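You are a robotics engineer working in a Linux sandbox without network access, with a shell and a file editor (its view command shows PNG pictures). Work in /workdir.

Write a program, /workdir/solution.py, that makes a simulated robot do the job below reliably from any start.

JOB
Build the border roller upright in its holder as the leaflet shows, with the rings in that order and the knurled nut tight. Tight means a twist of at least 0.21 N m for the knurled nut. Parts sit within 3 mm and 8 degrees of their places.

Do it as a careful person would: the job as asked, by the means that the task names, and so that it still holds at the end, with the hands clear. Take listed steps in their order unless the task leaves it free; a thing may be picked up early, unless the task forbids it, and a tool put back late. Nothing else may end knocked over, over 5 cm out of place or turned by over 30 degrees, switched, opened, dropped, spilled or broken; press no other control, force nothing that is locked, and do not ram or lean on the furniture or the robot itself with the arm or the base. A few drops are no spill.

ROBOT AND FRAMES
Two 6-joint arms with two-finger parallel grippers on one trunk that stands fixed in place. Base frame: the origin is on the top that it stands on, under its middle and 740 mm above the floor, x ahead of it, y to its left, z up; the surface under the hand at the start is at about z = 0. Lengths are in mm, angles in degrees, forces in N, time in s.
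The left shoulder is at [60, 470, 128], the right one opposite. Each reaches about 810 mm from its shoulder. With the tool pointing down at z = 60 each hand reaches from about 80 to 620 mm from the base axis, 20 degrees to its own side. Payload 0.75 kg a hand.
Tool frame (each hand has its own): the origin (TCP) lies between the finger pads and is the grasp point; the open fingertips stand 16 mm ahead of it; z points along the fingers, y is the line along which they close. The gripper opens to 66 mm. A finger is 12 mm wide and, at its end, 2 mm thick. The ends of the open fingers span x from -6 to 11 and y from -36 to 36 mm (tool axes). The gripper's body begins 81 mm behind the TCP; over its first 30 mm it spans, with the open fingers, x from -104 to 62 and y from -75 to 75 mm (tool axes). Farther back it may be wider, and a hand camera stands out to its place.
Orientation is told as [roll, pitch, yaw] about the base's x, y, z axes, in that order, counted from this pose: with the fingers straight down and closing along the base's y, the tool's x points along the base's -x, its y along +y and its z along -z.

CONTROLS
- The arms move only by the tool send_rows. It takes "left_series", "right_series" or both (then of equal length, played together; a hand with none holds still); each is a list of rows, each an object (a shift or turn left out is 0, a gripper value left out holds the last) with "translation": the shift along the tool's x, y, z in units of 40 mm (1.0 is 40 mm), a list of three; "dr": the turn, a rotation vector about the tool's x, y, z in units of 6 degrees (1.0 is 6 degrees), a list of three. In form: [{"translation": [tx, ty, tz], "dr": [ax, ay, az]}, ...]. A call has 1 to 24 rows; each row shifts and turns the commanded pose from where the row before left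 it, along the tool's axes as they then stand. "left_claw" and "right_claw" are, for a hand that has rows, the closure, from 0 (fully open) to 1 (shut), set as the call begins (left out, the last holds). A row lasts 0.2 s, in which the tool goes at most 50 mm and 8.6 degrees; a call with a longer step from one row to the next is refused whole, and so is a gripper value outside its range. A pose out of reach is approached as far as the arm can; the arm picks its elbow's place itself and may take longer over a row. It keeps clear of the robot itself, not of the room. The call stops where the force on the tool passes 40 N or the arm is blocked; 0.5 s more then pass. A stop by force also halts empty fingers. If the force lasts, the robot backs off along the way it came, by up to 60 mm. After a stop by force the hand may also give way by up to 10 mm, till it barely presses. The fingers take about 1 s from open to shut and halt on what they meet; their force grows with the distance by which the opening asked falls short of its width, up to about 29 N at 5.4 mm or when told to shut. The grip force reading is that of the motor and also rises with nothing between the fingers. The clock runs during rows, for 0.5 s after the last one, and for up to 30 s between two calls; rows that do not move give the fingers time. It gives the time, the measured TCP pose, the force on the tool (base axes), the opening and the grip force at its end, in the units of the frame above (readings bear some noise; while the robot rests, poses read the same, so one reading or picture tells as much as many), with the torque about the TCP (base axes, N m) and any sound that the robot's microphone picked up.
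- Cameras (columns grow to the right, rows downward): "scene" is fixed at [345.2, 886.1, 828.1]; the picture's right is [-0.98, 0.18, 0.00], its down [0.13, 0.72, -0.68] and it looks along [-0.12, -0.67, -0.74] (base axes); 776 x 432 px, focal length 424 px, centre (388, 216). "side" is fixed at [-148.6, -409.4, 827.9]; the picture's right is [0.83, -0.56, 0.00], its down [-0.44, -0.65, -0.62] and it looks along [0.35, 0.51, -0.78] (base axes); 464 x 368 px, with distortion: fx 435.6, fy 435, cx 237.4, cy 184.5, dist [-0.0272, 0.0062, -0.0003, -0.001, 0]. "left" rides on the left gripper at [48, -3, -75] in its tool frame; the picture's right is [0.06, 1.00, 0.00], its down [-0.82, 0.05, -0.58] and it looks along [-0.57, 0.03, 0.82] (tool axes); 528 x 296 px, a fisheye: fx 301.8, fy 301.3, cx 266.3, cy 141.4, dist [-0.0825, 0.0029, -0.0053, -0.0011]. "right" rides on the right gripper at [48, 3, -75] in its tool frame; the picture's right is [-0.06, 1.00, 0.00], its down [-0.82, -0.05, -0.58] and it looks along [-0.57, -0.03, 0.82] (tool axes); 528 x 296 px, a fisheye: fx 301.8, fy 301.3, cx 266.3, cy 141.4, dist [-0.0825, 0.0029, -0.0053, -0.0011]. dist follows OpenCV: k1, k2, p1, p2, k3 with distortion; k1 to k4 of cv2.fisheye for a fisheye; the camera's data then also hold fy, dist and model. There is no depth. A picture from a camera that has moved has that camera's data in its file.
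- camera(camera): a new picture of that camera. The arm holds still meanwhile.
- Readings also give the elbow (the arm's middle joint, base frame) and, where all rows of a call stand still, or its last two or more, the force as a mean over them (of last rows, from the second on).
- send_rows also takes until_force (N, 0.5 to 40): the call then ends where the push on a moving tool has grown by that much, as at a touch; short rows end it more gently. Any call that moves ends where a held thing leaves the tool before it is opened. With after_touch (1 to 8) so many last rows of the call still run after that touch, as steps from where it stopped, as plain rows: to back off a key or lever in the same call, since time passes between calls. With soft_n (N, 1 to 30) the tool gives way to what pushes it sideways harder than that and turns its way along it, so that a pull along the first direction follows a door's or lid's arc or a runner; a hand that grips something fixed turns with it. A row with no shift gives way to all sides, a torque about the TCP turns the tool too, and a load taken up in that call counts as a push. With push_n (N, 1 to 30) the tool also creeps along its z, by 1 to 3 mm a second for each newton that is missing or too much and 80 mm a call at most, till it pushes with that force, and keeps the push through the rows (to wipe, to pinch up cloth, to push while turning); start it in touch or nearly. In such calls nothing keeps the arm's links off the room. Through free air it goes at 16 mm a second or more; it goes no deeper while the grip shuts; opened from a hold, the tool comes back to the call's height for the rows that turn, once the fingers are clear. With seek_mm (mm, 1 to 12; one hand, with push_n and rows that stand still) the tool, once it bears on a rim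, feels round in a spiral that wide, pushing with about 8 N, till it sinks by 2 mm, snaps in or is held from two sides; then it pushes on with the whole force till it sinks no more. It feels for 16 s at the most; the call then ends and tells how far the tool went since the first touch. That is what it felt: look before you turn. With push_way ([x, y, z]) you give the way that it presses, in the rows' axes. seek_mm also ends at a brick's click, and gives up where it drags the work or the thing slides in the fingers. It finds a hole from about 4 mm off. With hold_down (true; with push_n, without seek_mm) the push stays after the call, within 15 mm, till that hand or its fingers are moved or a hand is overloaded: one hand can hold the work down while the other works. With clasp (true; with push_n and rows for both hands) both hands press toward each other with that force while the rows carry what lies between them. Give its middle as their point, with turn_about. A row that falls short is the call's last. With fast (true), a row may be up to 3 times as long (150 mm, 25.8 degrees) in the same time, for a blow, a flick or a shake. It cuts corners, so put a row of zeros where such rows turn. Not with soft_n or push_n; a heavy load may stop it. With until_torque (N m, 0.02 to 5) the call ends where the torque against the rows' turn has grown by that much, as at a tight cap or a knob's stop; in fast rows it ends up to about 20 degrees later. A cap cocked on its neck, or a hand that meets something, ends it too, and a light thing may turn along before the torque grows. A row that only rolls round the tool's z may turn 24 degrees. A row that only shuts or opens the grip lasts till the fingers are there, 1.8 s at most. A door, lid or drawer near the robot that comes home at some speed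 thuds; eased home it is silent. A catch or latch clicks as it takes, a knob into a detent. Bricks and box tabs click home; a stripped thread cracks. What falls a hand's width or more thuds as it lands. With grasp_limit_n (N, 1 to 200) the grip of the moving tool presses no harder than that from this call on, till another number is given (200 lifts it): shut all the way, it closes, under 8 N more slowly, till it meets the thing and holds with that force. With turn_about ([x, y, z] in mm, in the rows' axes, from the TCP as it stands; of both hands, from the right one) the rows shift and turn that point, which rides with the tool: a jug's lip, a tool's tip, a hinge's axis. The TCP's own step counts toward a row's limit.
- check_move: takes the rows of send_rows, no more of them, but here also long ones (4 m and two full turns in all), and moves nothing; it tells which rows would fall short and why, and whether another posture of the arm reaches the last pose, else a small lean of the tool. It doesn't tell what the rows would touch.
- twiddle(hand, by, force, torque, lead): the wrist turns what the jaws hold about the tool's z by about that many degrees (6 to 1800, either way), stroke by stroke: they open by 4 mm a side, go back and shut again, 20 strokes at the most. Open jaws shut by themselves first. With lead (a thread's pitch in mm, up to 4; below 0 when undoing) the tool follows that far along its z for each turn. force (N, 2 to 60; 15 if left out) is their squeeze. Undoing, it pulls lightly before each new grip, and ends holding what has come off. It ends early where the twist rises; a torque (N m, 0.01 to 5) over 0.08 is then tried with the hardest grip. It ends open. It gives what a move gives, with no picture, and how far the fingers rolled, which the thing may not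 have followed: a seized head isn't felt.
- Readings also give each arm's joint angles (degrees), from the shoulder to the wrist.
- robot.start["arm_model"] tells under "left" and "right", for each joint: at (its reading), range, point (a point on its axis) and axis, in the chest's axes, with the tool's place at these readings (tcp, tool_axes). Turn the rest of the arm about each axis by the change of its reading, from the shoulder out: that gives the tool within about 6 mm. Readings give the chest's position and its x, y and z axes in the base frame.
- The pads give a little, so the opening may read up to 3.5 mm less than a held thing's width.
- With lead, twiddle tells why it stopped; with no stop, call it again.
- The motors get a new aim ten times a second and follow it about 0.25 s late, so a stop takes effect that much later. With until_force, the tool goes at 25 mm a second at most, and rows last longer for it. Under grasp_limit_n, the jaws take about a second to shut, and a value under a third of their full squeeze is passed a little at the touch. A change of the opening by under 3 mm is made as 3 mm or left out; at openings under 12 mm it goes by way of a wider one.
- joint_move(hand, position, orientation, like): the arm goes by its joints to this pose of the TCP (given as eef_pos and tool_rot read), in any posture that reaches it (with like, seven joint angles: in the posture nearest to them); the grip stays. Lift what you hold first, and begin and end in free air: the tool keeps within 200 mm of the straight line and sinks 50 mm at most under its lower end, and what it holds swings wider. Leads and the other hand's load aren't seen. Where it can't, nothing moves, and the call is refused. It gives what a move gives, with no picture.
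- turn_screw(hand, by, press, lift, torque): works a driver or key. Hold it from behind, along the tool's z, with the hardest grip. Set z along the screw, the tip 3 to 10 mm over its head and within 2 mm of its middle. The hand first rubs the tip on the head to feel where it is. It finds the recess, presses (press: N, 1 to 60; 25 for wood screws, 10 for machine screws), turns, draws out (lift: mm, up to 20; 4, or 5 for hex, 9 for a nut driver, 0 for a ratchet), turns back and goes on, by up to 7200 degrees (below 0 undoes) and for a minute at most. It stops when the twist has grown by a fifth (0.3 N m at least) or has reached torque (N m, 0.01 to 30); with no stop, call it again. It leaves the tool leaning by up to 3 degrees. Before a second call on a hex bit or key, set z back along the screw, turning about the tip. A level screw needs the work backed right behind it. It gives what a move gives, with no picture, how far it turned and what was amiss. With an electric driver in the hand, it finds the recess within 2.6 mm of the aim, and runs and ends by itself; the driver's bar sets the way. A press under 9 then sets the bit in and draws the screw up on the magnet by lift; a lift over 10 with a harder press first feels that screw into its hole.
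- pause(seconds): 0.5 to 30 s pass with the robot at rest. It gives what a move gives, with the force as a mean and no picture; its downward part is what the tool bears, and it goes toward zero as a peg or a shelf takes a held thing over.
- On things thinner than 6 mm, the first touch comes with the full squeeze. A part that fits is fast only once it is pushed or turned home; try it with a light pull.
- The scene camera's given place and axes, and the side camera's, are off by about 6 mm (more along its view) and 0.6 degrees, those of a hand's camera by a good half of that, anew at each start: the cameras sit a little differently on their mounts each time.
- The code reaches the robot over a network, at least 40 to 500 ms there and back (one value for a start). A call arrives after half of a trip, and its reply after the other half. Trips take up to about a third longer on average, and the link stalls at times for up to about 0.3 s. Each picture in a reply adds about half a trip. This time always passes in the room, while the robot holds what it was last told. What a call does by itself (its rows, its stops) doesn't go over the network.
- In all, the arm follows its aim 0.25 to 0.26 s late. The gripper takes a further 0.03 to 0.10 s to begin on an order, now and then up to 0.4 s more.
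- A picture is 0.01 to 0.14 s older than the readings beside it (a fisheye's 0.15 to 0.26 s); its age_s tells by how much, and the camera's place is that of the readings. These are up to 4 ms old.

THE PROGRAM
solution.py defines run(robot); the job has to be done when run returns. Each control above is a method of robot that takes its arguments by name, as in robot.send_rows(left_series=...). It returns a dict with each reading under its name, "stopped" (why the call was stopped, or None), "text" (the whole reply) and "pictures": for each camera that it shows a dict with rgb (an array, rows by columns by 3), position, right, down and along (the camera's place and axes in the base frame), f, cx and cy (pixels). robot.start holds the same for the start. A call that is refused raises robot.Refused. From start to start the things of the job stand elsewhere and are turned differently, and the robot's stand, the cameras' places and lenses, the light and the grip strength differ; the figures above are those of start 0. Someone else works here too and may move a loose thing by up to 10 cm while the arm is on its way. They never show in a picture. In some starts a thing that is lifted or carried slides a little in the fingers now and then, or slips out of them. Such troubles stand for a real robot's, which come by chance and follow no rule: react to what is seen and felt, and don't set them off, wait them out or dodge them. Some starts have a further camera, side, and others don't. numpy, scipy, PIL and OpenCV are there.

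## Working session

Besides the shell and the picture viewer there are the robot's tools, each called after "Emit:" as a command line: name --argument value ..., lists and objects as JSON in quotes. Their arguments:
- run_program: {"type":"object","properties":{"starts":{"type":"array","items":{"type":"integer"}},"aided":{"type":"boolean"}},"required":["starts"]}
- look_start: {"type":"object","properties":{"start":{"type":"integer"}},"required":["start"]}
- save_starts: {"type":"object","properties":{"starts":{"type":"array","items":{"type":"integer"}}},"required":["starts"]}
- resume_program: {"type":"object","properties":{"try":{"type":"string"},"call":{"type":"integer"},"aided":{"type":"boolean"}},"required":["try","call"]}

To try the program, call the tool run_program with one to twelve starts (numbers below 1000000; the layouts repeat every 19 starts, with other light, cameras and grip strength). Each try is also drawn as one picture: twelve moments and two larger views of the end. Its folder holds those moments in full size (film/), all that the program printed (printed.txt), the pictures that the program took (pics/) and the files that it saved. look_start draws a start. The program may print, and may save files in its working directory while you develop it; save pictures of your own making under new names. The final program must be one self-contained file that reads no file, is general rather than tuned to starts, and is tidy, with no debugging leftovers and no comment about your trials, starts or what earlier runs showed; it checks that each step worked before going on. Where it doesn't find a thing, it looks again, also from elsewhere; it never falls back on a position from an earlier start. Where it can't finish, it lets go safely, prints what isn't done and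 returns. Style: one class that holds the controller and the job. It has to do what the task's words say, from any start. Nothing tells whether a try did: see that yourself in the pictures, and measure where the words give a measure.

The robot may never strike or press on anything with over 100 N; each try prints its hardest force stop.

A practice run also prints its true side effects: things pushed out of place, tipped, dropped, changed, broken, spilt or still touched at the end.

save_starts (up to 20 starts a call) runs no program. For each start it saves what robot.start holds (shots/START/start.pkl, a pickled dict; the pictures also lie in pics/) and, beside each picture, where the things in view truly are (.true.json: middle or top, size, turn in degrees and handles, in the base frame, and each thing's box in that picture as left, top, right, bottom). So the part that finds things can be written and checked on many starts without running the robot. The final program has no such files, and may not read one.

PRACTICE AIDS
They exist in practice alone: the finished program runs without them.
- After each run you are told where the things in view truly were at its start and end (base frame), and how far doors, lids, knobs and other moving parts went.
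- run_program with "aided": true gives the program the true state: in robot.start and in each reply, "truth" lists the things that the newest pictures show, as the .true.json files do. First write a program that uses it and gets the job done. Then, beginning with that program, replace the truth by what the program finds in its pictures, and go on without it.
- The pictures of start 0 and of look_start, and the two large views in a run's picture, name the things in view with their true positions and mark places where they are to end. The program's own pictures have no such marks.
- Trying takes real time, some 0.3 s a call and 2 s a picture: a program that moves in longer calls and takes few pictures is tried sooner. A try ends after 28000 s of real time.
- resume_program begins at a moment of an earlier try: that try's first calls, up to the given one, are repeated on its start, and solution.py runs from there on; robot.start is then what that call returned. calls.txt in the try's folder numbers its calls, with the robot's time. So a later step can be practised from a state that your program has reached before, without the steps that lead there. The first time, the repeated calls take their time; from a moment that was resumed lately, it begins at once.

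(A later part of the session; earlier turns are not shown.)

```bash
cd /workdir; cat src/p3_motion.py src/p4_see.py
```

```text
class RollerBuilder:
    """The controller of both arms and the job."""

    def __init__(self, robot):
        self.robot = robot
        self.arms = [self.describe_arm(name, side) for name, side in (("left", -1), ("right", 1))]
        self.now = None
        self.take_readings(robot.start)
        for arm in self.arms:
            arm.aim = arm.read
        self.holder = self.spindle = None
        self.fixtures = []
        self.loose = []
        self.stack = []
        self.last_seen = {}

    def describe_arm(self, name, side):
        """An arm's state: `aim` is its command, and `fit` its calibration (see `camera_pose`)."""
        start = self.robot.start
        picture = start["pictures"][name]
        axes = Rotation.from_euler("xyz", start[name + "_tool_rot"], degrees=True).as_matrix() @ DOWN
        return SimpleNamespace(
            name=name, side=side, shoulder=np.add(start["chest position"], start["arm_model"][name]["point"][1]),
            lens={key: picture[key] for key in ("f", "fy", "cx", "cy", "dist")},
            mount=axes.T @ np.stack([picture["right"], picture["down"], picture["along"]], 1),
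            fit=np.zeros(15), aim=None, rising=np.zeros(6, int), extra_lag=np.zeros((2, 6)),
            read=None, opening=FULL_OPENING, held=None, grip=None, sight=None)

    # ---------------------------------------------------------------- moving

    def take_readings(self, reply):
        self.now = reply
        for arm in self.arms:
            axes = Rotation.from_euler("xyz", reply[arm.name + "_tool_rot"], degrees=True).as_matrix() @ DOWN
            arm.read = inverse(arm.side, reply[arm.name + "_eef_pos"] - arm.shoulder, axes)
            arm.opening = reply[arm.name + "_opening"]
        return reply

    def send(self, arm, rows, claw=None, **options):
        if claw is not None:
            options[arm.name + "_claw"] = float(np.clip(claw, 0, 1))
        return self.take_readings(self.robot.send_rows(**{arm.name + "_series": rows}, **options))

    @staticmethod
    def joints(arm):
        """The arm's calibrated joint angles."""
        return arm.read + arm.fit[:6]

    def pose(self, arm, joints=None):
        """The true TCP and tool axes, now or at the given calibrated joint angles."""
        tcp, axes, _ = forward(arm.side, self.joints(arm) if joints is None else joints)
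        return tcp + arm.shoulder + arm.fit[6:9], axes

    @staticmethod
    def solve(arm, tcp, axes):
        return inverse(arm.side, tcp - arm.shoulder - arm.fit[6:9], axes)

    @staticmethod
    def lag(arm, read):
        return (typical_lag(read) + arm.extra_lag)[arm.rising, np.arange(6)]

    def synchronise(self, arm):
        """Gives the arm an absolute command where it stands, so that its command is known again."""
        aim = arm.read - typical_lag(arm.read).mean(0)
        tcp, axes, _ = forward(arm.side, aim)
        try:
            self.take_readings(self.robot.joint_move(
                hand=arm.name, position=(tcp + arm.shoulder).tolist(), like=np.insert(aim, 2, 0).tolist(),
                orientation=Rotation.from_matrix(axes @ DOWN).as_euler("xyz", degrees=True).tolist()))
        except self.robot.Refused:
            return
        arm.aim, arm.extra_lag = aim, np.zeros((2, 6))

    def follow(self, arm, path, free=True, **options):
        """Runs through calibrated joint angles, leading each joint by its friction; tells why it stopped, if so.

        What a joint is off by after a move through `free` air corrects the lead that it gets from then on.
        """
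        began = last = arm.read
        aims = []
        for read in path - arm.fit[:6]:
            moving = np.abs(read - last) > 0.02
            arm.rising = np.where(moving, read > last, arm.rising).astype(int)
            last = np.where(moving, read, last)
            if not aims and len(path) > 1:
                aims.append(began - self.lag(arm, began))
            aims.append(read - self.lag(arm, read))
        stopped = self.command(arm, *forward(arm.side, np.array(aims))[:2], **options)
        if free and not stopped:
            miss = np.clip(arm.read - last, -0.8, 0.8) * (last != began)
            gain = np.where(np.arange(2)[:, None] == arm.rising, 0.65, 0.45)
            arm.extra_lag = np.clip(arm.extra_lag + gain * miss, -2, 2)
        return stopped

    def command(self, arm, tcps, axes, **options):
        """Takes the arm's command through poses that are given from its shoulder; tells why it stopped, if so."""
        poses = [forward(arm.side, arm.aim)[:2], *zip(tcps, axes)]
        rows = [row for a, b in zip(poses, poses[1:]) for row in rows_between(*a, *b)]
        for first in range(0, len(rows), 24):
            stopped = self.send(arm, rows[first:first + 24], **options)["stopped"]
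            if stopped:
                arm.aim = arm.read
                return stopped
        arm.aim = inverse(arm.side, *poses[-1])
        return None

    def line(self, arm, tcp, axes, step=12.0, **options):
        """Moves the tool straight to a true pose."""
        start, start_axes = self.pose(arm)
        twist = to_vector(start_axes.T @ axes)
        share = eased(max(norm(tcp - start), 5 * norm(twist)), step)[:, None]
        return self.follow(arm, self.solve(arm, start + share * (tcp - start), start_axes @ from_vector(share * twist)),
                           **options)

    def settle(self, arm, tcp, axes, tolerance):
        """Works off the sideways error that friction left over, in free air."""
        goal = self.solve(arm, tcp, axes)
        for _ in range(6):
            now = self.joints(arm)
            miss = self.pose(arm)[0] - tcp
            if norm(miss * [1, 1, 0.3]) < tolerance and np.abs(goal - now).max() < 1.2:
                return
            if self.follow(arm, np.where(np.abs(goal - now) > [0.06, 0.15, 0.12, 0.15, 0.15, 0.5], goal, now)[None]):
                return

    def shift(self, arm, steps, twists=0.0, about=np.zeros(3), **options):
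        """Takes the command through offsets, and turns about an upright line at `about` from the TCP, from where it is."""
        tcp, axes, _ = forward(arm.side, arm.aim)
        turns = turn(2, np.broadcast_to(twists, len(steps)))
        return self.command(arm, tcp + steps + about - turns @ about, turns @ axes, **options)

    def lower(self, arm, tcp, axes, press=8.0, step=5.0):
        """Brings the tool down to a pose, pressing on by up to `press` mm; gives the height that it stays above it."""
        stopped = self.line(arm, tcp, axes, step, free=False)
        while (short := self.pose(arm)[0][2] - tcp[2]) > 0.8 and press > 0 and not stopped:
            stopped = self.shift(arm, -min(short, press, 6) * UP[None])
            press -= min(short, 6)
        return short

    def set_opening(self, arm, width, **options):
        return self.send(arm, [{}], claw=1 - width / FULL_OPENING, **options)

    # ---------------------------------------------------------------- keeping clear

    def balls(self, arm, joints, opening=None):
        """Middles and radii of balls that fill the hand and forearm: as they are now, or empty with this opening."""
        finger = FINGER_BALLS + [0, (opening or arm.opening) / 2, 0, 0]
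        local = np.vstack([finger, finger * [1, -1, 1, 1], BODY_BALLS])
        if arm.held and not opening:
            load = arm.held.balls
            local = np.vstack([local, np.c_[(load[:, :3] - arm.grip[0]) @ arm.grip[1], load[:, 3]]])
        tcp, axes, elbow = forward(arm.side, joints)
        wrist = tcp - HAND * axes[..., 2]
        link = wrist[..., None, :] + np.linspace(0, 1, 6)[:, None] * (elbow - wrist)[..., None, :]
        middles = np.concatenate([tcp[..., None, :] + local[:, :3] @ np.swapaxes(axes, -1, -2), link], -2)
        return middles + arm.shoulder + arm.fit[6:9], np.r_[local[:, 3], np.full(6, 52.0)]

    def other(self, arm):
        return self.arms[arm is self.arms[0]]

    def obstacles(self, spare=()):
        """Distance functions of the robot's stand and of the things on the table, but for those in `spare`."""
        out = [post(np.array([-5.0, 0.0]), 55, 1000)]
        for arm in self.arms:
            out += [post(arm.shoulder, 105, 10), post(arm.shoulder, 75, 170)]
        return out + [solid for thing in without(self.fixtures + self.stack + self.loose, *spare) for solid in thing.solids]

    def clearance(self, arm, joints, opening=None, spare=(), floor=0.0, parked=False):
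        """The least distance to the room and the other arm, as it stands or `parked`; below zero for postures out of reach."""
        out = np.full(len(joints), -100.0)
        usable = within_limits(joints - arm.fit[:6])
        middles, radii = self.balls(arm, joints[usable], opening)
        other = self.other(arm)
        tcp, axes, elbow = forward(other.side, PARKED if parked else self.joints(other))
        hand, wrist, elbow = other.shoulder + [tcp - 110 * axes[:, 2], tcp - HAND * axes[:, 2], elbow]
        distance = middles[..., 2] - floor
        for solid in self.obstacles(spare) + [rod(hand, wrist, 130), rod(wrist, elbow, 60), rod(elbow, other.shoulder, 60)]:
            distance = np.minimum(distance, solid(middles))
        out[usable] = (distance - radii).min(-1)
        return out

    def raised(self, arm, joints, height):
        """The posture with the TCP lifted to a height, and drawn in as far as that needs."""
        tcp, axes, _ = forward(arm.side, joints)
        wrist = tcp - HAND * axes[:, 2] + max(height - tcp[2] - arm.shoulder[2], 0) * UP
        wrist[:2] *= min(1, np.sqrt(max(590 ** 2 - wrist[2] ** 2, 1)) / norm(wrist[:2]))
        return np.clip(inverse(arm.side, wrist + HAND * axes[:, 2], axes), JOINT_LOW + 5, JOINT_HIGH - 5)

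    def strides(self, arm, start, goal, step):
        tcps, axes, _ = forward(arm.side, np.linspace(start, goal, 9))
        twist = norm(to_vector(np.swapaxes(axes[:-1], 1, 2) @ axes[1:])).sum()
        share = eased(max(norm(np.diff(tcps, axis=0)).sum(), 5.5 * twist), step)
        return start + share[:, None] * (goal - start)

    def route(self, arm, goal):
        """Corners of a clear way through the joints to a posture, or None."""
        start = np.clip(self.joints(arm), JOINT_LOW + arm.fit[:6] + 0.01, JOINT_HIGH + arm.fit[:6] - 0.01)
        ends = np.array([start, goal])
        slack = np.minimum(self.clearance(arm, ends) - 2, 25)
        tcps = self.pose(arm, ends)[0]
        ways = [[]] + [[self.raised(arm, start, low), self.raised(arm, goal, high)]
                       for low, high in sorted(product((110, 170, 240, 310, 380), repeat=2), key=sum)]
        ways += [[way[0], PARKED + (way[0] + way[1]) / 2 * [1, 0, 0, 0, 0, 1], way[1]] for way in ways[1:]]
        best, least = None, np.inf
        for way in ways:
            corners = [start] + way + [goal]
            path = np.vstack([self.strides(arm, a, b, 14) for a, b in zip(corners, corners[1:])])
            wanted = np.minimum((slack + 0.15 * norm(self.pose(arm, path)[0][:, None] - tcps)).min(1), 25)
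            room = self.clearance(arm, path)
            short = (wanted - room).max()
            if short <= 0:
                return corners
            if short < least and (room > np.minimum(wanted, 10) - 2).all():
                best, least = corners, short
        return best

    def travel(self, arm, goal, step=40.0):
        """Goes to a posture by a clear way; tells whether it got there."""
        for _ in range(2):
            corners = self.route(arm, goal)
            if corners is None:
                return False
            stopped = self.follow(arm, np.vstack([self.strides(arm, a, b, step) for a, b in zip(corners, corners[1:])
                                                  if b is goal or np.abs(b - a).max() > 0.1]))
            if not stopped and np.abs(self.joints(arm) - goal).max() < 2.5:
                return True
            self.synchronise(arm)
            if arm.held and not self.holds(arm):
                break
        return False

    def park(self, arm):
        if np.abs(self.joints(arm) - PARKED).max() > 6:
            self.travel(arm, PARKED)

    # ---------------------------------------------------------------- looking

    def photograph(self, arm):
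        """A picture from a hand at rest, with the posture that it was taken in."""
        self.send(arm, [{}])
        picture = self.robot.camera(camera=arm.name)["pictures"][arm.name]
        return SimpleNamespace(arm=arm, read=arm.read, opening=arm.opening, rgb=picture["rgb"])

    def learn_sight(self, arm, views):
        """Learns which pixels the open fingers hide, the table's colour and the camera's grain."""
        pictures = np.array([cv2.blur(view.rgb, (3, 3)) for view in views], np.float32)
        brightest = np.sort(pictures.max(-1), axis=0)[-2]
        hidden = cv2.morphologyEx((brightest < 0.55 * np.percentile(brightest, 80)).astype(np.uint8),
                                  cv2.MORPH_OPEN, np.ones((3, 3)))
        clear = (cv2.dilate(hidden, np.ones((9, 9))) == 0).astype(np.float32)
        clear[:2] = clear[-2:] = clear[:, :2] = clear[:, -2:] = 0
        grid = plane(np.array([[80, -420], [420, 420]]), 0, 8)
        colours = []
        for view, picture in zip(views, pictures):
            pixels = project(view, grid)
            colours.append(sample(picture, pixels)[sample(clear, pixels) > 0.99])
        arm.sight = SimpleNamespace(clear=clear, table=np.median(np.vstack(colours), axis=0))

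    def develop(self, view):
        """Adds the colours as shares of the table's, the mask of the free pixels and the least telling contrast."""
        arm = view.arm
        image = cv2.GaussianBlur(view.rgb.astype(np.float32), (0, 0), 0.7) / arm.sight.table.astype(np.float32)
        view.clear = arm.sight.clear
        if view.opening < FULL_OPENING - 3:
            rays = pixel_rays(arm.lens, np.indices(image.shape[1::-1]).T.astype(float))
            rays = rays @ (arm.mount @ from_vector(arm.fit[12:])).T
            lens = LENS_PLACE * [1, arm.side, 1] + arm.mount @ arm.fit[9:12]
            view.clear = view.clear.copy()
            for ball, side in product(FINGER_BALLS + [0, view.opening / 2, 0, 0], (-1, 1)):
                offset = ball[:3] * [1, side, 1] - lens
                view.clear[rays @ offset > np.sqrt(offset @ offset - ball[3] ** 2)] = 0
        bare = like_table(image) & (view.clear > 0)
        if bare.mean() > 0.05:
            image /= np.median(image[bare], axis=0)
        ripple = norm(image[:, 2:] - image[:, :-2])[view.clear[:, 1:-1] > 0]
        view.image, view.grain = image, max(0.03, 2.5 * np.percentile(ripple, 35))
        return view

    def look(self, arm):
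        return self.develop(self.photograph(arm))

    def viewpoints(self, arm, target, distances, pitches, rolls=(0,), floor=20.0):
        """Clear postures in which the hand camera has the target between the open fingers, the nearest first."""
        yaw, pitch, roll, distance = np.array(list(product(range(0, 360, 15), pitches, rolls, distances)), float).T
        axes = turn(2, yaw) @ turn(1, pitch) @ turn(0, roll) @ DOWN
        gaze = arm.mount @ pixel_rays(arm.lens, np.array([arm.lens["cx"], 115]))
        options = self.solve(arm, target - apply(axes, LENS_PLACE * [1, arm.side, 1] + distance[:, None] * gaze), axes)
        options = options[self.clearance(arm, options, FULL_OPENING, floor=floor, parked=True) > 30]
        return options[np.argsort(norm((options - self.joints(arm)) * JOINT_WEIGHTS))]

    def tour(self, arm, postures):
        """Pictures from those of the postures that the arm gets to."""
        self.park(self.other(arm))
        return [self.photograph(arm) for joints in postures if self.travel(arm, joints)]

    def look_round(self, arm, options, count):
        """Pictures from the first of the postures and from those that differ most from it and from each other."""
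        chosen = list(options[:1])
        while len(chosen) < min(count, len(options)):
            chosen.append(options[np.argmax(norm((options[:, None] - chosen) * JOINT_WEIGHTS).min(1))])
        return [self.develop(view) for view in self.tour(arm, sorted(chosen, key=lambda joints: joints[5]))]

    def find_holder(self, views):
        """Sets the holder where most pictures show it; tells whether any did."""
        spots = [spot for spot in (spot_holder(view, WORK_AREA, range(-90, 90, 12)) for view in views) if spot[0] > 0.3]
        if not spots:
            return False
        scores, places, yaws = (np.array(column) for column in zip(*spots))
        near = norm(places[:, None] - places) < 60
        weights = scores * near[np.argmax(near @ scores ** 2)]
        yaw = np.angle(weights @ np.exp(2j * np.radians(yaws)), deg=True) / 2
        self.holder = new_holder(weights @ places / weights.sum(), turn(2, yaw))
        return True

    def calibrate(self, views):
        """Fits both arms' errors and the holder's pose to all pictures of the holder; tells whether that worked."""
        holder = self.holder
        corners = np.array(list(product((-40, 40), (-50, 50), (6,))), float)
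        marks = []
        for view in views:
            yaws = heading(holder.axes[:, 0]) + np.arange(-12, 13, 3)
            score, place, yaw = spot_holder(view, around(holder.place, 150), yaws)
            if score > 0.3:
                pixels = project(view, corners @ turn(2, yaw).T + place)
                marks.append(SimpleNamespace(view=view, thing=holder, points=np.repeat(corners, 2, 0),
                                             pixels=np.repeat(pixels, 2, 0), across=np.tile(np.eye(2), (4, 1))))
        views = [mark.view for mark in marks]
        adjust(marks, [holder], CALIBRATING, 3.0, self.arms)
        for reach in (6, 4, 2.5, 2):
            adjust([find_edges(view, holder, reach) for view in views], [holder], CALIBRATING, reach / 4, self.arms)
        return all(sum(support(holder, [view]) > 0.6 for view in views if view.arm is arm) >= 5 for arm in self.arms)

    def refine(self, views):
        """Improves the calibration with close pictures of the holder and with the parts that lie about."""
        holder = self.holder
        views = [view for view in views if norm(eye(view)[0] - holder.place) < 450]
        close = [view for arm in self.arms for view in self.look_round(
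            arm, self.viewpoints(arm, holder.place + 15 * UP, (140, 170, 200), (-15, 0, 15, 30, 45), (-20, 0, 20)), 4)]
        for reach in (6, 4):
            adjust([find_edges(view, holder, reach) for view in views + close], [holder], CALIBRATING, reach / 4, self.arms)
        return close

    def level(self, views):
        """Fits the calibration to the holder and the loose parts together, which levels it all over the table."""
        parts = [thing for thing in self.loose if thing.name != "spindle"]
        pairs = [(view, self.holder) for view in views] + [(view, part) for part in parts for view in in_sight(part.place, views, 5)]
        for reach in (4, 2.5):
            marks = [find_edges(view, thing, reach) for view, thing in pairs if norm(eye(view)[0] - thing.place) < 430]
            adjust([mark for mark in marks if len(mark.points) > 0.45 * mark.total], [self.holder] + parts, CALIBRATING,
                   reach / 4, self.arms)

    def survey(self):
        """Calibrates the arms on the holder and maps the table."""
        unknown = SimpleNamespace(solids=[slab(np.zeros(3), np.eye(3), np.array([900, 900, UNKNOWN_TOP]))])
        self.fixtures = [unknown]
        for arm in self.arms:
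            self.synchronise(arm)
        views = []
        for arm in self.arms:
            taken = self.tour(arm, SURVEY)
            self.learn_sight(arm, taken)
            views += [self.develop(view) for view in taken]
        for swing in (8, -8):
            if not self.find_holder(views):
                views += [self.develop(view) for arm in self.arms for view in self.tour(arm, SURVEY + [swing, 0, 0, 0, 0, 0])]
        if not self.holder:
            raise RuntimeError("the holder was not found")
        unknown.solids.append(slab(self.holder.place + [380, 0, 0], np.eye(3), np.array([150, 900, 275])))
        for count in (6, 9):
            for arm in self.arms[::-1]:
                views += self.look_round(arm, self.viewpoints(
                    arm, self.holder.place, (270, 310, 360), (-10, 5, 20, 35, 50, 65), (-25, 0, 25)), count)
            if self.calibrate(views):
                break
        else:
            raise RuntimeError("the arms could not be calibrated on the holder")
        self.loose = spot_parts(views, WORK_AREA)
        leaflet = spot_leaflet(views) or SimpleNamespace(solids=unknown.solids[1:])
        self.fixtures = [self.holder, leaflet, spot_clutter(views, self.loose + [self.holder, leaflet])]
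        self.add_spindle(views, WORK_AREA)
        if self.find("spindle"):
            self.level(views + self.refine(views))

    def add_spindle(self, views, area):
        """Adds the spindle to the loose things, if it is missing and the pictures show it."""
        if not self.spindle and not self.known("spindle"):
            spindle = spot_spindle(views, area, self.loose + self.fixtures)
            self.loose += [spindle] if spindle else []

    def known(self, name):
        return [thing for thing in self.loose if thing.name == name]

    def search(self, place):
        """Looks at the table round a place from above all that may stand there, and brings the map up to date."""
        arm = self.arms[int(place[1] < 0)]
        views = self.look_round(arm, self.viewpoints(arm, place * [1, 1, 0], (290, 340), (0, 15, 30, 45), floor=UNKNOWN_TOP - 15), 4)
        if not views:
            return
        area = around(place, 190)
        self.loose = [thing for thing in self.loose if np.abs(thing.place - place)[:2].max() > 160
                      or len(in_sight(thing.place, views)) < 2 or support(thing, in_sight(thing.place, views)) > 0.45]
        self.loose += [part for part in spot_parts(views, area)
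                       if min(solid(part.place + 5 * UP) for solid in self.obstacles(self.known("spindle"))) > 0]
        self.add_spindle(views, area)

    def find(self, name):
        """The loose things of a name; where none is known, it searches from where one was seen last outward."""
        places = sorted(SEARCH_PLACES, key=lambda place: norm(place - self.last_seen.get(name, self.holder.place)))
        for place in places:
            if self.known(name):
                break
            self.search(place)
        return self.known(name)
```

```bash
cd /workdir; cat src/p5_plan.py src/p6_hand.py
```

```text
    # ---------------------------------------------------------------- choosing grips

    @staticmethod
    def grips(thing):
        """Ways to hold a thing: the TCP and tool axes in the thing's own axes, and what each way costs."""
        if thing.name == "spindle":
            yaw, pitch, height = np.array(list(product(range(0, 360, 90), range(-120, 121, 10), (80, 100))), float).T
            cost = np.abs(pitch) / 10 + (height - 80) / 20
        else:
            yaw, pitch = np.array(list(product(range(0, 360, 10), range(-30, 31, 10))), float).T
            height = (8.0 if "ring" in thing.name else 5.5) + np.abs(pitch) / 20
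            cost = (pitch / 12) ** 2
        axes = turn(2, yaw) @ turn(1, pitch) @ DOWN
        pad = PAD * [thing.name != "nut", 1, 1]
        return height[:, None] * UP - axes @ pad, axes, cost

    @staticmethod
    def tool_pose(place, axes, grip):
        """Where the tool is when the thing that it holds with this grip has this pose."""
        return place + apply(axes, grip[0]), axes @ grip[1]

    def cost(self, arm, tcps, axes, opening, spare):
        """How awkward tool poses are for an arm: infinite where it lacks the room or the reach."""
        joints = self.solve(arm, tcps, axes)
        room = self.clearance(arm, joints, opening, spare, floor=-12, parked=True)
        edge = np.minimum(joints - arm.fit[:6] - JOINT_LOW, JOINT_HIGH - joints + arm.fit[:6])
        cramped = np.maximum(1 - edge / [8, 8, 22, 15, 12, 15], 0) ** 2
        return np.where(room > 2, 6 * np.maximum(1 - room / 20, 0) ** 2 + 4 * cramped.sum(-1), np.inf)

    @staticmethod
    def standoff(thing):
        """How far the open hand stays back along its fingers before it closes in on a thing."""
        return 95.0 if thing.name == "spindle" and lean(thing.axes[:, 2]) < 45 else 55.0

    @staticmethod
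    def jaw_width(thing):
        return min(thing.width + 18, FULL_OPENING)

    def table_cost(self, arm, thing, grip, place, axes):
        """The cost of taking a thing up from a pose on the table, or of putting it down there."""
        tcps, tool = self.tool_pose(place, axes, grip)
        ways = [(tcps, self.jaw_width(thing)), (tcps - 25 * tool[..., 2], self.jaw_width(thing)),
                (tcps - self.standoff(thing) * tool[..., 2], FULL_OPENING), (tcps + 30 * UP, thing.width)]
        return np.max([self.cost(arm, tcp, tool, opening, [thing]) for tcp, opening in ways], axis=0)

    def stack_top(self):
        return SEAT + COLLAR_HIGH + sum(part.height for part in self.stack)

    def goals(self, thing):
        """The axes, all as good as each other, in which a thing joins the roller."""
        return (self.spindle or self.holder).axes @ turn(2, np.arange(0, 360, 30 if thing.name == "nut" else 90))

    def roller_cost(self, arm, thing, grip, axes):
        """The cost of bringing a thing to the roller with these grips."""
        if thing.name == "spindle":
            tcps, tool = self.tool_pose(self.holder.place + SEAT * UP, axes, grip)
            ways = [tcps, tcps + 40 * UP, tcps - 95 * tool[..., 2]]
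            return np.max([self.cost(arm, tcp, tool, FULL_OPENING, [thing]) for tcp in ways], axis=0)
        tcps, tool = self.tool_pose(self.spindle.place + STUD_TOP * UP, axes, grip)
        low = max(self.stack_top() - SEAT - STUD_TOP, -70)
        costs = [self.cost(arm, tcps + rise * UP, tool, FULL_OPENING, [thing]) for rise in (HOVER, low)]
        return np.max(costs, axis=0) + np.where((thing.name == "nut") & (lean(tool[..., 2]) > 6), np.inf, 0)

    def choose(self, thing, place, axes):
        """The least costly arm and grip to take a thing from a pose on the table to the roller."""
        tcps, tools, own = self.grips(thing)
        best = SimpleNamespace(cost=np.inf, thing=thing, relay=None)
        for arm in self.arms:
            picking = own + self.table_cost(arm, thing, (tcps, tools), place, axes)
            usable = np.argsort(picking)[:min(np.isfinite(picking).sum(), 80)]
            for goal in self.goals(thing) if len(usable) else ():
                total = picking[usable] + self.roller_cost(arm, thing, (tcps[usable], tools[usable]), goal)
                if total.min() < best.cost:
                    i = usable[total.argmin()]
                    best.cost, best.arm, best.grip = total.min(), arm, (tcps[i], tools[i])
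        return best

    def free_poses(self, thing, axes):
        """Poses on the bare table, turned from `axes` about the vertical, that leave room round a thing; the handiest first."""
        spots = plane(np.array([[140, -360], [441, 361]]), 0, 40).reshape(-1, 3)
        turns = turn(2, np.arange(0, 360, 45)) @ axes
        spots, turns = np.repeat(spots, len(turns), 0), np.tile(turns, (len(spots), 1, 1))
        balls = apply(turns[:, None], thing.balls[:, :3] - thing.height / 2 * UP)
        sag = 0.0 if lean(axes[:, 2]) < 45 else (balls[0, :, 2] - thing.balls[:, 3]).min() + thing.height / 2 * axes[2, 2]
        places = spots - thing.height / 2 * turns[..., 2] * [1, 1, 0] - sag * UP
        room = np.min([solid((spots[:, None] + balls) * [1, 1, 0]) for solid in self.obstacles([thing])], axis=(0, 2))
        awkward = np.maximum(70 - room, 0) * 4 + norm(spots * [1, 1, 0] - [250, 0, 0] - np.sign(spots) * [0, 130, 0])
        order = [i for i in np.argsort(awkward, kind="stable") if room[i] > 35]
        return places[order], turns[order]

    def choose_relay(self, thing):
        """The least costly arm, grip and pose to move a thing to, for a second grip that takes it to the roller."""
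        tcps, tools, own = self.grips(thing)
        own = (lean((thing.axes @ tools)[..., 2]) / 15) ** 2 + RELAY_COST
        places, turns = self.free_poses(thing, thing.axes)
        best = SimpleNamespace(cost=np.inf, thing=thing)
        for arm in self.arms:
            picking = own + self.table_cost(arm, thing, (tcps, tools), thing.place, thing.axes)
            for i in np.argsort(picking)[:min(np.isfinite(picking).sum(), 3)]:
                moving = picking[i] + self.table_cost(arm, thing, (tcps[i], tools[i]), places, turns)
                for j in np.argsort(moving + np.arange(len(moving)) / 100)[:24:3]:
                    if moving[j] < best.cost and (total := moving[j] + self.choose(thing, places[j], turns[j]).cost) < best.cost:
                        best.cost, best.arm, best.grip, best.relay = total, arm, (tcps[i], tools[i]), (places[j], turns[j])
        return best

    def plan(self, things):
        """The least costly way to get one of the things to the roller."""
        best = min((self.choose(thing, thing.place, thing.axes) for thing in things), key=lambda way: way.cost)
        if best.cost > RELAY_COST + 3:
            best = min([best] + [self.choose_relay(thing) for thing in things], key=lambda way: way.cost)
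        return best

    # ---------------------------------------------------------------- handling

    def note_grip(self, arm, thing):
        """Takes note that the thing, in the pose that it has now, rides with the hand."""
        tcp, axes = self.pose(arm)
        arm.held, arm.grip = thing, ((tcp - thing.place) @ thing.axes, thing.axes.T @ axes)

    def carried(self, arm):
        """The place and axes that the hand has taken its load to."""
        tcp, tool = self.pose(arm)
        axes = tool @ arm.grip[1].T
        return tcp - axes @ arm.grip[0], axes

    @staticmethod
    def holds(arm):
        return arm.held is not None and -7 < arm.opening - arm.held.width < 3

    def let_go(self, arm, width=FULL_OPENING):
        """Opens the fingers and gives what they held, in the pose that it was left in."""
        thing = arm.held
        thing.place, thing.axes = self.carried(arm)
        self.last_seen[thing.name] = thing.place
        arm.held = None
        self.set_opening(arm, width)
        return thing

    def withdraw(self, arm, distance):
        """Draws the open hand back along its fingers, and opens it fully."""
        tcp, axes = self.pose(arm)
        self.line(arm, tcp - distance * axes[:, 2], axes)
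        self.set_opening(arm, FULL_OPENING)

    def confirm(self, thing, view):
        """Corrects a loose thing's pose by a close picture; tells whether it is still there."""
        if thing.name == "spindle":
            return snap(thing, [view], (3, 3, 0, 0, 0, 5) if lean(thing.axes[:, 2]) < 5 else (2, 2, 3, 1, 1, 2), (7, 4, 2.5)) > 0.55
        if snap(thing, [view], FLAT, (10, 5, 2.5)) < 0.65 or thing.name not in names_for(face_colour(thing, [view])):
            return False
        if thing.name != "nut":
            read_hole(thing, [view])
        return True

    def pick(self, arm, thing, grip):
        """Takes a thing up from the table; tells whether the hand holds it."""
        self.park(self.other(arm))
        tcp, axes = self.tool_pose(thing.place, thing.axes, grip)
        standoff = self.standoff(thing)
        if not self.travel(arm, self.solve(arm, tcp - standoff * axes[:, 2], axes)):
            return False
        expected = self.last_seen[thing.name] = thing.place
        there = self.confirm(thing, self.look(arm))
        if there and norm(thing.place - expected) > 6:
            return False
        if there:
            tcp, axes = self.tool_pose(thing.place, thing.axes, grip)
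            self.set_opening(arm, self.jaw_width(thing))
            self.line(arm, tcp - 20 * axes[:, 2], axes)
            self.settle(arm, tcp - 20 * axes[:, 2], axes, 1.5)
            if self.lower(arm, tcp, axes, 5) < 3.5:
                self.set_opening(arm, 0, grasp_limit_n=RING_GRIP if "ring" in thing.name else 200)
                self.send(arm, [{}] * 3)
                self.note_grip(arm, thing)
                if self.holds(arm):
                    self.loose = without(self.loose, thing)
                    self.line(arm, tcp + 30 * UP, axes, 8)
                    return self.measure_held(arm)
                self.let_go(arm, self.jaw_width(thing))
            self.withdraw(arm, standoff)
        self.loose = without(self.loose, thing)
        self.search(expected)
        return False

    def measure_held(self, arm):
        """Measures how the load sits in the fingers; tells whether it is still between them."""
        view = self.look(arm)
        if not self.holds(arm):
            return False
        thing = arm.held
        tcp, tool = self.pose(arm)
        place, axes = self.carried(arm)
        across = tool[:, 1]
        axis = unit(axes[:, 2] - across * (axes[:, 2] @ across))
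        square = np.stack([np.cross(across, axis), across, axis], 1)
        middle = place + thing.height / 2 * axes[:, 2]
        place = middle - across * ((middle - tcp) @ across) - thing.height / 2 * axis
        fits = []
        for slide in ([0, 0, 0], [4, 0, 0], [-4, 0, 0], [0, 0, -4], [9, 0, 0], [-9, 0, 0], [0, 0, -9]):
            thing.place, thing.axes = place + square @ slide, square
            fits.append((snap(thing, [view], IN_HAND, (8, 4, 2.5)) - 0.01 * norm(slide), thing.place, thing.axes))
            if fits[-1][0] > 0.8:
                break
        score, thing.place, thing.axes = max(fits, key=lambda fit: fit[0])
        if score > 0.55:
            if thing.name not in ("nut", "spindle"):
                read_hole(thing, [view])
            self.note_grip(arm, thing)
        return True

    def set_down(self, arm, place, axes):
        """Puts the load down on the table in a pose; tells whether it did."""
        tcp, tool = self.tool_pose(place, axes, arm.grip)
        if not self.travel(arm, self.solve(arm, tcp + 30 * UP, tool), 25):
            return False
        self.lower(arm, tcp - UP, tool, 4)
        if not self.holds(arm):
            return False
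        thing = self.let_go(arm, self.jaw_width(arm.held))
        thing.place, thing.axes = place, axes
        self.loose.append(thing)
        self.withdraw(arm, self.standoff(thing))
        return True

    def empty_hand(self, arm):
        """Puts a load aside on the table, or looks where it fell if it has slipped out."""
        thing = arm.held
        if self.holds(arm):
            axes = self.carried(arm)[1]
            if lean(axes[:, 2]) < 45:
                axes = turn(2, heading(axes[:, 0]))
            places, turns = self.free_poses(thing, axes)
            costs = self.table_cost(arm, thing, arm.grip, places, turns) + np.arange(len(places)) / 100
            for i in np.argsort(costs)[:min(np.isfinite(costs).sum(), 30):10]:
                if self.holds(arm) and self.set_down(arm, places[i], turns[i]):
                    return
        self.search(self.let_go(arm).place)
```

```bash
cd /workdir; cat src/p7_job.py src/p9_run.py dev/log.py dev/t5.py dev/dat.py dev/sub.py dev/build.py; ls dev runs
```

```text
    # ---------------------------------------------------------------- building

    def best_goal(self, arm, place):
        """The axes in which to bring the load to the roller, the nearer to how it is held now the better; None if none does."""
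        goals = self.goals(arm.held)
        apart = np.abs(self.solve(arm, *self.tool_pose(place, goals, arm.grip)) - self.joints(arm)).max(-1)
        costs = self.roller_cost(arm, arm.held, arm.grip, goals) + np.minimum(apart, 60) / 15 + apart / 200
        return goals[costs.argmin()] if np.isfinite(costs.min()) else None

    def hover(self, arm, place):
        """Brings the load precisely to a place over the roller; gives its axes there, or None."""
        goal = self.best_goal(arm, place)
        if goal is None or not self.travel(arm, self.solve(arm, *self.tool_pose(place + 2 * UP, goal, arm.grip)), 30):
            return None
        if not self.measure_held(arm) or (goal := self.best_goal(arm, place)) is None:
            return None
        tcp, axes = self.tool_pose(place, goal, arm.grip)
        if norm(to_vector(self.pose(arm)[1].T @ axes)) > 20:
            self.travel(arm, self.solve(arm, tcp, axes), 25)
        else:
            self.line(arm, tcp, axes, 6)
        self.settle(arm, tcp, axes, 0.9)
        return goal if self.holds(arm) else None

    def ease_in(self, arm, place, goal):
        """Lowers the load to a place, with a wriggle where it catches; tells whether it got there."""
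        tcp, axes = self.tool_pose(place, goal, arm.grip)
        if self.lower(arm, tcp, axes, 4, 4) > 3.5 and self.holds(arm):
            share = np.sin(np.linspace(0, np.pi, 24))
            steps = turn(2, np.linspace(0, 900, 24))[..., 0] * 6 * share[:, None]
            self.shift(arm, steps, 9 * share * np.sin(np.arange(24) * 0.9), (place - tcp) * [1, 1, 0])
        return self.holds(arm) and self.pose(arm)[0][2] - tcp[2] < 3.5

    def lift_to(self, arm, place, goal):
        self.line(arm, *self.tool_pose(place, goal, arm.grip), 8, free=False)

    def side_views(self, arm, target, count):
        return self.look_round(arm, self.viewpoints(arm, target, (190, 230), (15, 30)), count)

    def seat_spindle(self, arm):
        """Stands the spindle in the holder; tells whether it is seen to sit there."""
        seat = self.holder.place + SEAT * UP
        above = self.holder.place + (BOSS_TOP + HOVER) * UP
        for _ in range(4):
            goal = self.hover(arm, above)
            if goal is None:
                return False
            if self.ease_in(arm, above - 16 * UP, goal):
                break
            self.lift_to(arm, above, goal)
        else:
            return False
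        self.lower(arm, *self.tool_pose(seat - 3 * UP, goal, arm.grip), 6)
        spindle = self.let_go(arm)
        spindle.place, spindle.axes = seat, goal
        self.loose.append(spindle)
        self.withdraw(arm, 95)
        seen = new_spindle(seat, goal)
        if snap(seen, self.side_views(arm, seat + 90 * UP, 2), (1, 1, 3, 1, 1, 1)) > 0.5 and norm(seen.place - seat) < 3:
            self.loose, self.spindle = without(self.loose, spindle), spindle
            self.fixtures.append(spindle)
            return True
        self.search(seat)
        return False

    def lowest_reach(self, arm, goal):
        """How low the hand can take its load down the spindle, which it then meets with its body."""
        heights = np.arange(self.stack_top(), SEAT + STUD_TOP)
        places = self.spindle.place * [1, 1, 0] + heights[:, None] * UP
        room = self.clearance(arm, self.solve(arm, *self.tool_pose(places, goal, arm.grip)), FULL_OPENING, self.stack)
        return heights[min(np.flatnonzero(np.r_[True, room < 4])[-1], len(heights) - 1)]

    def thread(self, arm):
        """Slides a ring, spacer or end disc onto the spindle; tells whether it is seen to sit there."""
        foot = self.spindle.place * [1, 1, 0]
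        top = self.spindle.place + STUD_TOP * UP
        for _ in range(4):
            goal = self.hover(arm, top + HOVER * UP)
            if goal is None:
                return False
            low = self.lowest_reach(arm, goal)
            if all(self.ease_in(arm, foot + max(top[2] - depth, low) * UP, goal) for depth in (9, 23, 33)):
                break
            self.lift_to(arm, top + HOVER * UP, goal)
        else:
            return False
        self.lower(arm, *self.tool_pose(foot + low * UP, goal, arm.grip), 12, 8)
        hand = self.tool_pose(top + HOVER * UP, goal, arm.grip)
        part = self.let_go(arm)
        self.line(arm, *hand, 15)
        return self.check_stack(arm, part)

    def check_stack(self, arm, part):
        """Looks for the part on the spindle, from the top of the stack upward, and adds it to the stack if it is there."""
        seat = self.spindle.place * [1, 1, 0] + self.stack_top() * UP
        views = []
        for count in (1, 3):
            views += self.side_views(arm, seat + part.height * UP, count)
            for rise in np.arange(0, SEAT + STUD_TOP - seat[2], 5):
                part.place, part.axes = seat + rise * UP, self.spindle.axes
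                if (snap(part, views, STACKED, (4, 2.5)) > 0.5 and part.place[2] > seat[2] - 4
                        and part.name in names_for(face_colour(part, views))):
                    self.stack.append(part)
                    return True
        self.search(seat)
        return False

    def add(self, name):
        """Brings a thing of this name to the roller, as often as it takes."""
        mount = {"spindle": self.seat_spindle, "nut": self.screw_on}.get(name, self.thread)
        for _ in range(10):
            things = self.find(name)
            if not things:
                raise RuntimeError(f"no {name} was found")
            way = self.plan(things)
            if not np.isfinite(way.cost):
                raise RuntimeError(f"the {name} is out of reach")
            if self.pick(way.arm, way.thing, way.grip):
                if way.relay:
                    self.set_down(way.arm, *way.relay)
                elif mount(way.arm):
                    return
            if way.arm.held:
                self.empty_hand(way.arm)
        raise RuntimeError(f"the {name} would not go on")

    def screw_on(self, arm):
        top = self.spindle.place + STUD_TOP * UP
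        self.goal = self.hover(arm, top + 4 * UP)
        raise RuntimeError("nut")

    def build(self):
        """Does the job, and leaves both hands empty and clear whatever happens."""
        steps = ["spindle", *LEAFLET_ORDER, "nut"]
        try:
            self.survey()
            while steps:
                self.add(steps[0])
                steps.pop(0)
        except (RuntimeError, self.robot.Refused) as trouble:
            print(f"Stopped: {trouble}. Not on the roller: {', '.join(steps)}.")


def run(robot):
    RollerBuilder(robot).build()
import pickle,time,traceback
np.set_printoptions(precision=1,suppress=True,linewidth=200)
class Logged:
    def __init__(s,robot):
        s.r=robot;s.start=robot.start;s.Refused=robot.Refused;s.log=[];s.truth={};s.dev=None
    def __getattr__(s,name):
        def f(**k):
            o=getattr(s.r,name)(**k)
            if o.get('truth'): s.truth=o['truth']
            s.log.append((name,k,{a:b for a,b in o.items() if a!='pictures'}))
            odd=[l for l in o['text'].split('\n') if l and not l.startswith(('left_','right_','chest','clock','left joints','right joints','truth'))]
            if (odd or o.get('stopped')) and name not in('camera',) and s.dev: s.dev.say('!!',name,o.get('stopped'),' / '.join(odd)[:330])
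            return o
        return f
TN={'dot ring':'blue ring','diamond ring':'red ring','bar ring':'yellow ring','cross ring':'green ring','knurled nut':'nut'}
def short(x):
    if isinstance(x,(float,np.floating)): return '%.2f'%x
    if isinstance(x,SimpleNamespace): return getattr(x,'name','ns')
    if isinstance(x,np.ndarray) and x.ndim>1: return 'M'
    if isinstance(x,(list,tuple)): return '('+','.join(short(y) for y in x)+')'
    return str(x)
class Dev(RollerBuilder):
    def __init__(s,robot):
        s.L=Logged(robot);s.shots=[];s.tag='survey';s.lines=[];s.depth=0;s.states={};super().__init__(s.L);s.L.dev=s
    def say(s,*a): s.lines.append('[%d|%d] '%(len(s.L.log),len(s.shots))+' '*s.depth+' '.join(short(x) for x in a))
    def photograph(s,arm):
        v=super().photograph(arm)
        s.shots.append(dict(hand=arm.name,tag=s.tag,pic=dict(rgb=v.rgb),read=v.read,now={k:x for k,x in s.now.items() if k!='pictures'},truth=s.L.truth,call=len(s.L.log),fit=arm.fit.copy(),rising=arm.rising.copy(),things=s.state(),held=arm.held and (arm.held.name,arm.grip)));return v
    def state(s): return [(t.name,t.place.copy(),t.axes.copy()) for t in s.loose if t is not None]
    def true(s,t):
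        "truth minus belief, relative to the holder, for a thing"
        T=[x for x in s.L.truth or [] if TN.get(x['name'],x['name'])==t.name]
        if not T: return ''
        h=np.round(s.holder.place/10)*10;h=np.array([180+50*round((h[0]-180)/50),50*round(h[1]/50),0])
        mid=t.place+t.axes[:,2]*t.height/2-s.holder.place+h
        x=min(T,key=lambda x:norm(x['centre']-mid))
        return 'TRUE-EST %s dyaw %.0f tilt %s/%.1f'%(x['centre']-mid,wrap(x['yaw']-heading(t.axes[:,0])+heading(s.holder.axes[:,0]),90),x['tilt'],lean(t.axes[:,2]))
    def snapshot(s):
        th=lambda t:(t.name,t.place,t.axes)
        return dict(arms=[dict(fit=a.fit,aim=a.aim,rising=a.rising,extra_lag=a.extra_lag.copy(),sight=a.sight,grip=a.grip,mount=a.mount,held=a.held and th(a.held)) for a in s.arms],holder=(s.holder.place,s.holder.axes),spindle=s.spindle and th(s.spindle),loose=[th(t) for t in s.loose],stack=[th(t) for t in s.stack],leaflet=(s.fixtures[1].place,s.fixtures[1].axes) if hasattr(s.fixtures[1],'place') else None)
    def save(s,**k):
        T={}
        for x in s.shots:
            if x['tag']=='survey':
                for t in x['truth'] or []: T[(t['name'],tuple(t['centre']))]=t
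        pickle.dump(dict(start=s.L.start,shots=s.shots,truth=list(T.values()),log=s.L.log,fits=[a.fit for a in s.arms],holder=s.holder and (s.holder.place,s.holder.axes),states=s.states,**k),open('data.pkl','wb'))
        open('notes.txt','w').write('\n'.join(s.lines)+'\n')
def trace(name,before=None,after=None):
    base=getattr(RollerBuilder,name)
    def f(s,*a,**k):
        m=before(s,*a) if before else None
        s.depth+=1
        try: r=base(s,*a,**k)
        finally: s.depth-=1
        x=after(s,r,m,*a) if after else [r]
        if x is not None: s.say(name,*x)
        return r
    setattr(Dev,name,f)
def _err(s,arm,tcp): return s.pose(arm)[0]-tcp
def _add(s,name):
    s.tag=name;s.say('=====',name);s.states[len(s.L.log)]=s.snapshot()
trace('add',_add,lambda s,r,m,*a:None)
trace('survey',None,lambda s,r,m:[s.holder.place,[t.name for t in s.loose],s.arms[0].fit,s.arms[1].fit])
trace('calibrate');trace('check_stack',None,lambda s,r,m,arm,p:[r,'dz',p.place[2]+p.height-s.stack_top(),s.true(p)])
trace('plan',lambda s,*a:time.time(),lambda s,r,m,*a:[r.thing.place,r.cost,'%.1fs'%(time.time()-m)]+([r.arm.name,'lean',lean((r.thing.axes@r.grip[1])[:,2]),'relay',r.relay and r.relay[0]] if np.isfinite(r.cost) else []))
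trace('confirm',lambda s,t,v:t.place,lambda s,r,m,t,v:[r,support(t,[v]),t.place-m,s.true(t)])
trace('settle',lambda s,*a:len(s.L.log),lambda s,r,m,arm,tcp,*a:[len(s.L.log)-m,_err(s,arm,tcp)])
trace('lower',lambda s,*a:len(s.L.log),lambda s,r,m,arm,tcp,*a:[len(s.L.log)-m,'z',tcp[2],_err(s,arm,tcp),'F',np.array(s.now[arm.name+'_ft_force'])])
trace('measure_held',lambda s,arm:s.carried(arm),lambda s,r,m,arm:[r,arm.opening]+(['moved',(arm.held.place-m[0])@s.pose(arm)[1],'tilt',to_vector(arm.held.axes@m[1].T)@s.pose(arm)[1],s.true(arm.held)] if r else []))
trace('travel',None,lambda s,r,m,arm,goal,*a:None if r else ['FAILED',arm.name,s.joints(arm),goal])
trace('ease_in',None,lambda s,r,m,*a:None if r else ['FAILED'])
trace('search',None,lambda s,r,m,p:[p,[t.name for t in s.loose]])
for n in('pick','set_down','empty_hand','seat_spindle','thread','lowest_reach'): trace(n)
def _hover(s,r,m,arm,p):
    s.states[len(s.L.log)]=s.snapshot();return [r is not None,s.joints(arm)]
trace('hover',None,_hover)
def run(robot):
    b=Dev(robot);t0=time.time()
    try: b.build()
    except Exception: b.say(traceback.format_exc());print('CRASH')
    b.say('real',time.time()-t0,'cpu',time.process_time());b.save()
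from core import *
import pickle,glob
from PIL import Image
np.set_printoptions(precision=2,suppress=True,linewidth=200)
def load(run): return pickle.load(open(f"/workdir/runs/{run}/data.pkl",'rb'))
def tile(ims,cols,out='/tmp/m.png',s=1):
    h=max(i.shape[0] for i in ims);w=max(i.shape[1] for i in ims);W=np.zeros((h*((len(ims)+cols-1)//cols),w*cols,3),np.uint8)
    for k,i in enumerate(ims):
        if i.ndim==2: i=np.stack([i]*3,-1)
        W[k//cols*h:k//cols*h+i.shape[0],k%cols*w:k%cols*w+i.shape[1]]=np.clip(i,0,255)
    if s!=1: W=cv2.resize(W,None,fx=s,fy=s,interpolation=cv2.INTER_AREA if s<1 else cv2.INTER_CUBIC)
    Image.fromarray(W).save(out)
import time,json
class View(SimpleNamespace):
    __eq__=object.__eq__;__hash__=object.__hash__
def rebuild(run):
    D=load(run);b=RollerBuilder(SimpleNamespace(start=D['start']));A={a.name:a for a in b.arms}
    V=[View(arm=A[s['hand']],read=s['read'],opening=s['now'][s['hand']+'_opening'],rgb=s['pic']['rgb'],tag=s['tag']) for s in D['shots']]
    for a in b.arms: b.learn_sight(a,[v for v in V if v.arm is a and v.tag=='survey'])
    for v in V: b.develop(v)
    return D,b,V
def overlay(v,things,z=2,crop=None,size=90,gain=1):
    im=np.clip(v.rgb*float(gain),0,255).astype(np.uint8)
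    if crop is not None:
        c=np.round(project(v,np.array(crop,float))).astype(int);o=c-size;im=cv2.getRectSubPix(im,(2*size+1,2*size+1),(float(c[0]),float(c[1])))
    else: o=np.zeros(2)
    im=cv2.resize(im,None,fx=z,fy=z,interpolation=cv2.INTER_CUBIC)
    for t in things:
        P,_=t.outline((eye(v)[0]-t.place)@t.axes)
        for u in project(v,P@t.axes.T+t.place):
            if np.abs(u).max()<2000: cv2.circle(im,tuple(np.round(((u-o+.5)*z-.5)*16).astype(int)),12,(255,0,0),-1,cv2.LINE_AA,4)
    return im[::-1,::-1]
NAMES={'dot ring':'blue ring','diamond ring':'red ring','bar ring':'yellow ring','cross ring':'green ring','knurled nut':'nut'}
def cal(run):
    import os
    D,b,V=rebuild(run);f=f'/tmp/cal_{run}.pkl'
    if os.path.exists(f):
        fits,p,R=pickle.load(open(f,'rb'));b.holder=new_holder(p,R)
        for a,x in zip(b.arms,fits): a.fit=x
    else:
        assert b.find_holder([v for v in V if v.tag=='survey']);assert b.calibrate(V);pickle.dump(([a.fit for a in b.arms],b.holder.place,b.holder.axes),open(f,'wb'))
    T=D['truth'];blk=[t for t in T if t['name']=='spindle block'][0];h=np.array(blk['centre'])*[1,1,0]-[80,150,0]
    for t in T:
        t['name']=NAMES.get(t['name'],t['name']);t['p']=b.holder.axes@(np.array(t['centre'])-h)+b.holder.place;t['y']=t['yaw']+heading(b.holder.axes[:,0])
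    return D,b,V,T
def sub(f,a,b):
    p='/workdir/src/'+f;s=open(p).read();assert s.count(a)==1,(f,s.count(a),a);open(p,'w').write(s.replace(a,b))
def between(f,a,b,new):
    p='/workdir/src/'+f;s=open(p).read();assert s.count(a)==1,(f,s.count(a),a);i=s.index(a);j=s.index(b,i+1) if b else len(s);open(p,'w').write(s[:i]+new+s[j:])
import sys,glob,os
# build.py [tail.py] : concatenates the pieces into solution.py
src='/workdir/src/'
parts=sorted(glob.glob(src+'p[0-8]*.py'))
txt=''.join(open(p).read() for p in parts)
open('/workdir/dev/core.py','w').write(txt)
if len(sys.argv)>1:
    txt+='\n\n'+open('/workdir/dev/log.py').read()+'\n\n'+''.join(open(a).read() for a in sys.argv[1:])
else: txt+=open(src+'p9_run.py').read()
open('/workdir/solution.py','w').write(txt)
compile(txt,'solution.py','exec');print(len(txt.split('\n')),'lines')
dev:
ba.py
ba_run.py
ba_run2.py
base0.py
build.py
bun.py
camu.py
core.py
cover.py
dat.py
e1.py
e2.py
e3.py
e4.py
fr.py
grip.py
k3.py
k4.py
kfit.py
kfit2.py
kin.py
l2.py
l3.py
l4.py
l5.py
lag.py
log.py
mont.py
old.py
r1.py
r2.py
r3.py
r4.py
rect.py
sub.py
t1.py
t2.py
t3.py
t4.py
t5.py

runs:
002_start0
003_start0
004_start10
005_start10
006_start0
006_start12
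007_start1
007_start12
008_start0
009_start1
009_start4
```

Emit:
run_program --starts '[1,4]' --aided true

```text
start 1: the program ran to its end; ended at 838 s after 454 calls; force stops 0; side effects: none; picture: runs/010_start1/film.png
truly, at the start (base frame, mm): spindle middle [497.0, 263.0, 79.0], turned -85.0 degrees; end disc middle [257.0, -148.0, 5.0], turned 104.0 degrees; dot ring middle [89.0, 122.0, 8.0], turned -79.0 degrees; spacer middle [363.0, 121.0, 5.0], turned 80.0 degrees; diamond ring middle [379.0, -2.0, 8.0], turned 139.0 degrees; spacer middle [283.0, 275.0, 5.0], turned -27.0 degrees; bar ring middle [388.0, -111.0, 8.0], turned -155.0 degrees; spacer middle [315.0, 345.0, 5.0], turned -83.0 degrees; cross ring middle [190.0, 20.0, 8.0], turned 14.0 degrees; end disc middle [220.0, -337.0, 5.0], turned 82.0 degrees; knurled nut middle [333.0, -220.0, 6.0], turned 138.0 degrees; spindle block middle [360.0, 200.0, 16.0], turned -90.0 degrees; leaflet middle [574.0, 3.0, 133.0], turned -88.0 degrees; sealed dye bottle middle [650.0, -350.0, 55.0], turned -93.0 degrees; sealed dye bottle middle [638.0, -415.0, 55.0], turned -92.0 degrees
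truly, at the end (base frame, mm): spindle middle [280.0, 50.0, 89.0], turned -89.0 degrees; end disc middle [280.0, 50.0, 45.0], turned 1.0 degrees; dot ring middle [280.0, 50.0, 58.0], turned -89.0 degrees; spacer middle [280.0, 50.0, 122.0], turned 91.0 degrees; diamond ring middle [280.0, 50.0, 84.0], turned 92.0 degrees; spacer middle [280.0, 50.0, 97.0], turned 0.0 degrees; bar ring middle [280.0, 50.0, 110.0], turned 1.0 degrees; spacer middle [280.0, 50.0, 71.0], turned -89.0 degrees; cross ring middle [280.0, 50.0, 135.0], turned 1.0 degrees; end disc middle [280.0, 50.0, 148.0], turned -90.0 degrees; knurled nut middle [333.0, -220.0, 6.0], turned 138.0 degrees; spindle block middle [360.0, 200.0, 16.0], turned -90.0 degrees; leaflet middle [574.0, 3.0, 133.0], turned -88.0 degrees
Stopped: the nut is out of reach. Not on the roller: nut.

start 4: the program ran to its end; ended at 992 s after 523 calls; force stops 0; side effects: none; picture: runs/010_start4/film.png
truly, at the start (base frame, mm): spindle middle [428.0, 307.0, 79.0], turned -70.0 degrees; end disc middle [139.0, -118.0, 5.0], turned -52.0 degrees; dot ring middle [121.0, 141.0, 8.0], turned -141.0 degrees; spacer middle [322.0, -375.0, 5.0], turned -78.0 degrees; diamond ring middle [358.0, -174.0, 8.0], turned 35.0 degrees; spacer middle [470.0, 237.0, 5.0], turned 69.0 degrees; bar ring middle [468.0, -392.0, 8.0], turned 74.0 degrees; spacer middle [210.0, 212.0, 5.0], turned 114.0 degrees; cross ring middle [210.0, 310.0, 8.0], turned -88.0 degrees; end disc middle [401.0, -264.0, 5.0], turned -76.0 degrees; knurled nut middle [547.0, -295.0, 6.0], turned 10.0 degrees; spindle block middle [410.0, 150.0, 16.0], turned -90.0 degrees; leaflet middle [610.0, -31.0, 133.0], turned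 -91.0 degrees
truly, at the end (base frame, mm): spindle middle [330.0, 0.0, 89.0], turned -89.0 degrees; end disc middle [330.0, 0.0, 45.0], turned -179.0 degrees; dot ring middle [330.0, 0.0, 58.0], turned 1.0 degrees; spacer middle [330.0, 0.0, 97.0], turned 1.0 degrees; diamond ring middle [330.0, 0.0, 84.0], turned 1.0 degrees; spacer middle [330.0, 0.0, 122.0], turned 1.0 degrees; bar ring middle [330.0, 0.0, 110.0], turned 91.0 degrees; spacer middle [330.0, 0.0, 71.0], turned 1.0 degrees; cross ring middle [330.0, 0.0, 135.0], turned -179.0 degrees; end disc middle [330.0, 0.0, 148.0], turned -2.0 degrees; knurled nut middle [547.0, -295.0, 6.0], turned 10.0 degrees; spindle block middle [410.0, 150.0, 16.0], turned -90.0 degrees; leaflet middle [610.0, -31.0, 133.0], turned -91.0 degrees
Stopped: the nut would not go on. Not on the roller: nut.
```

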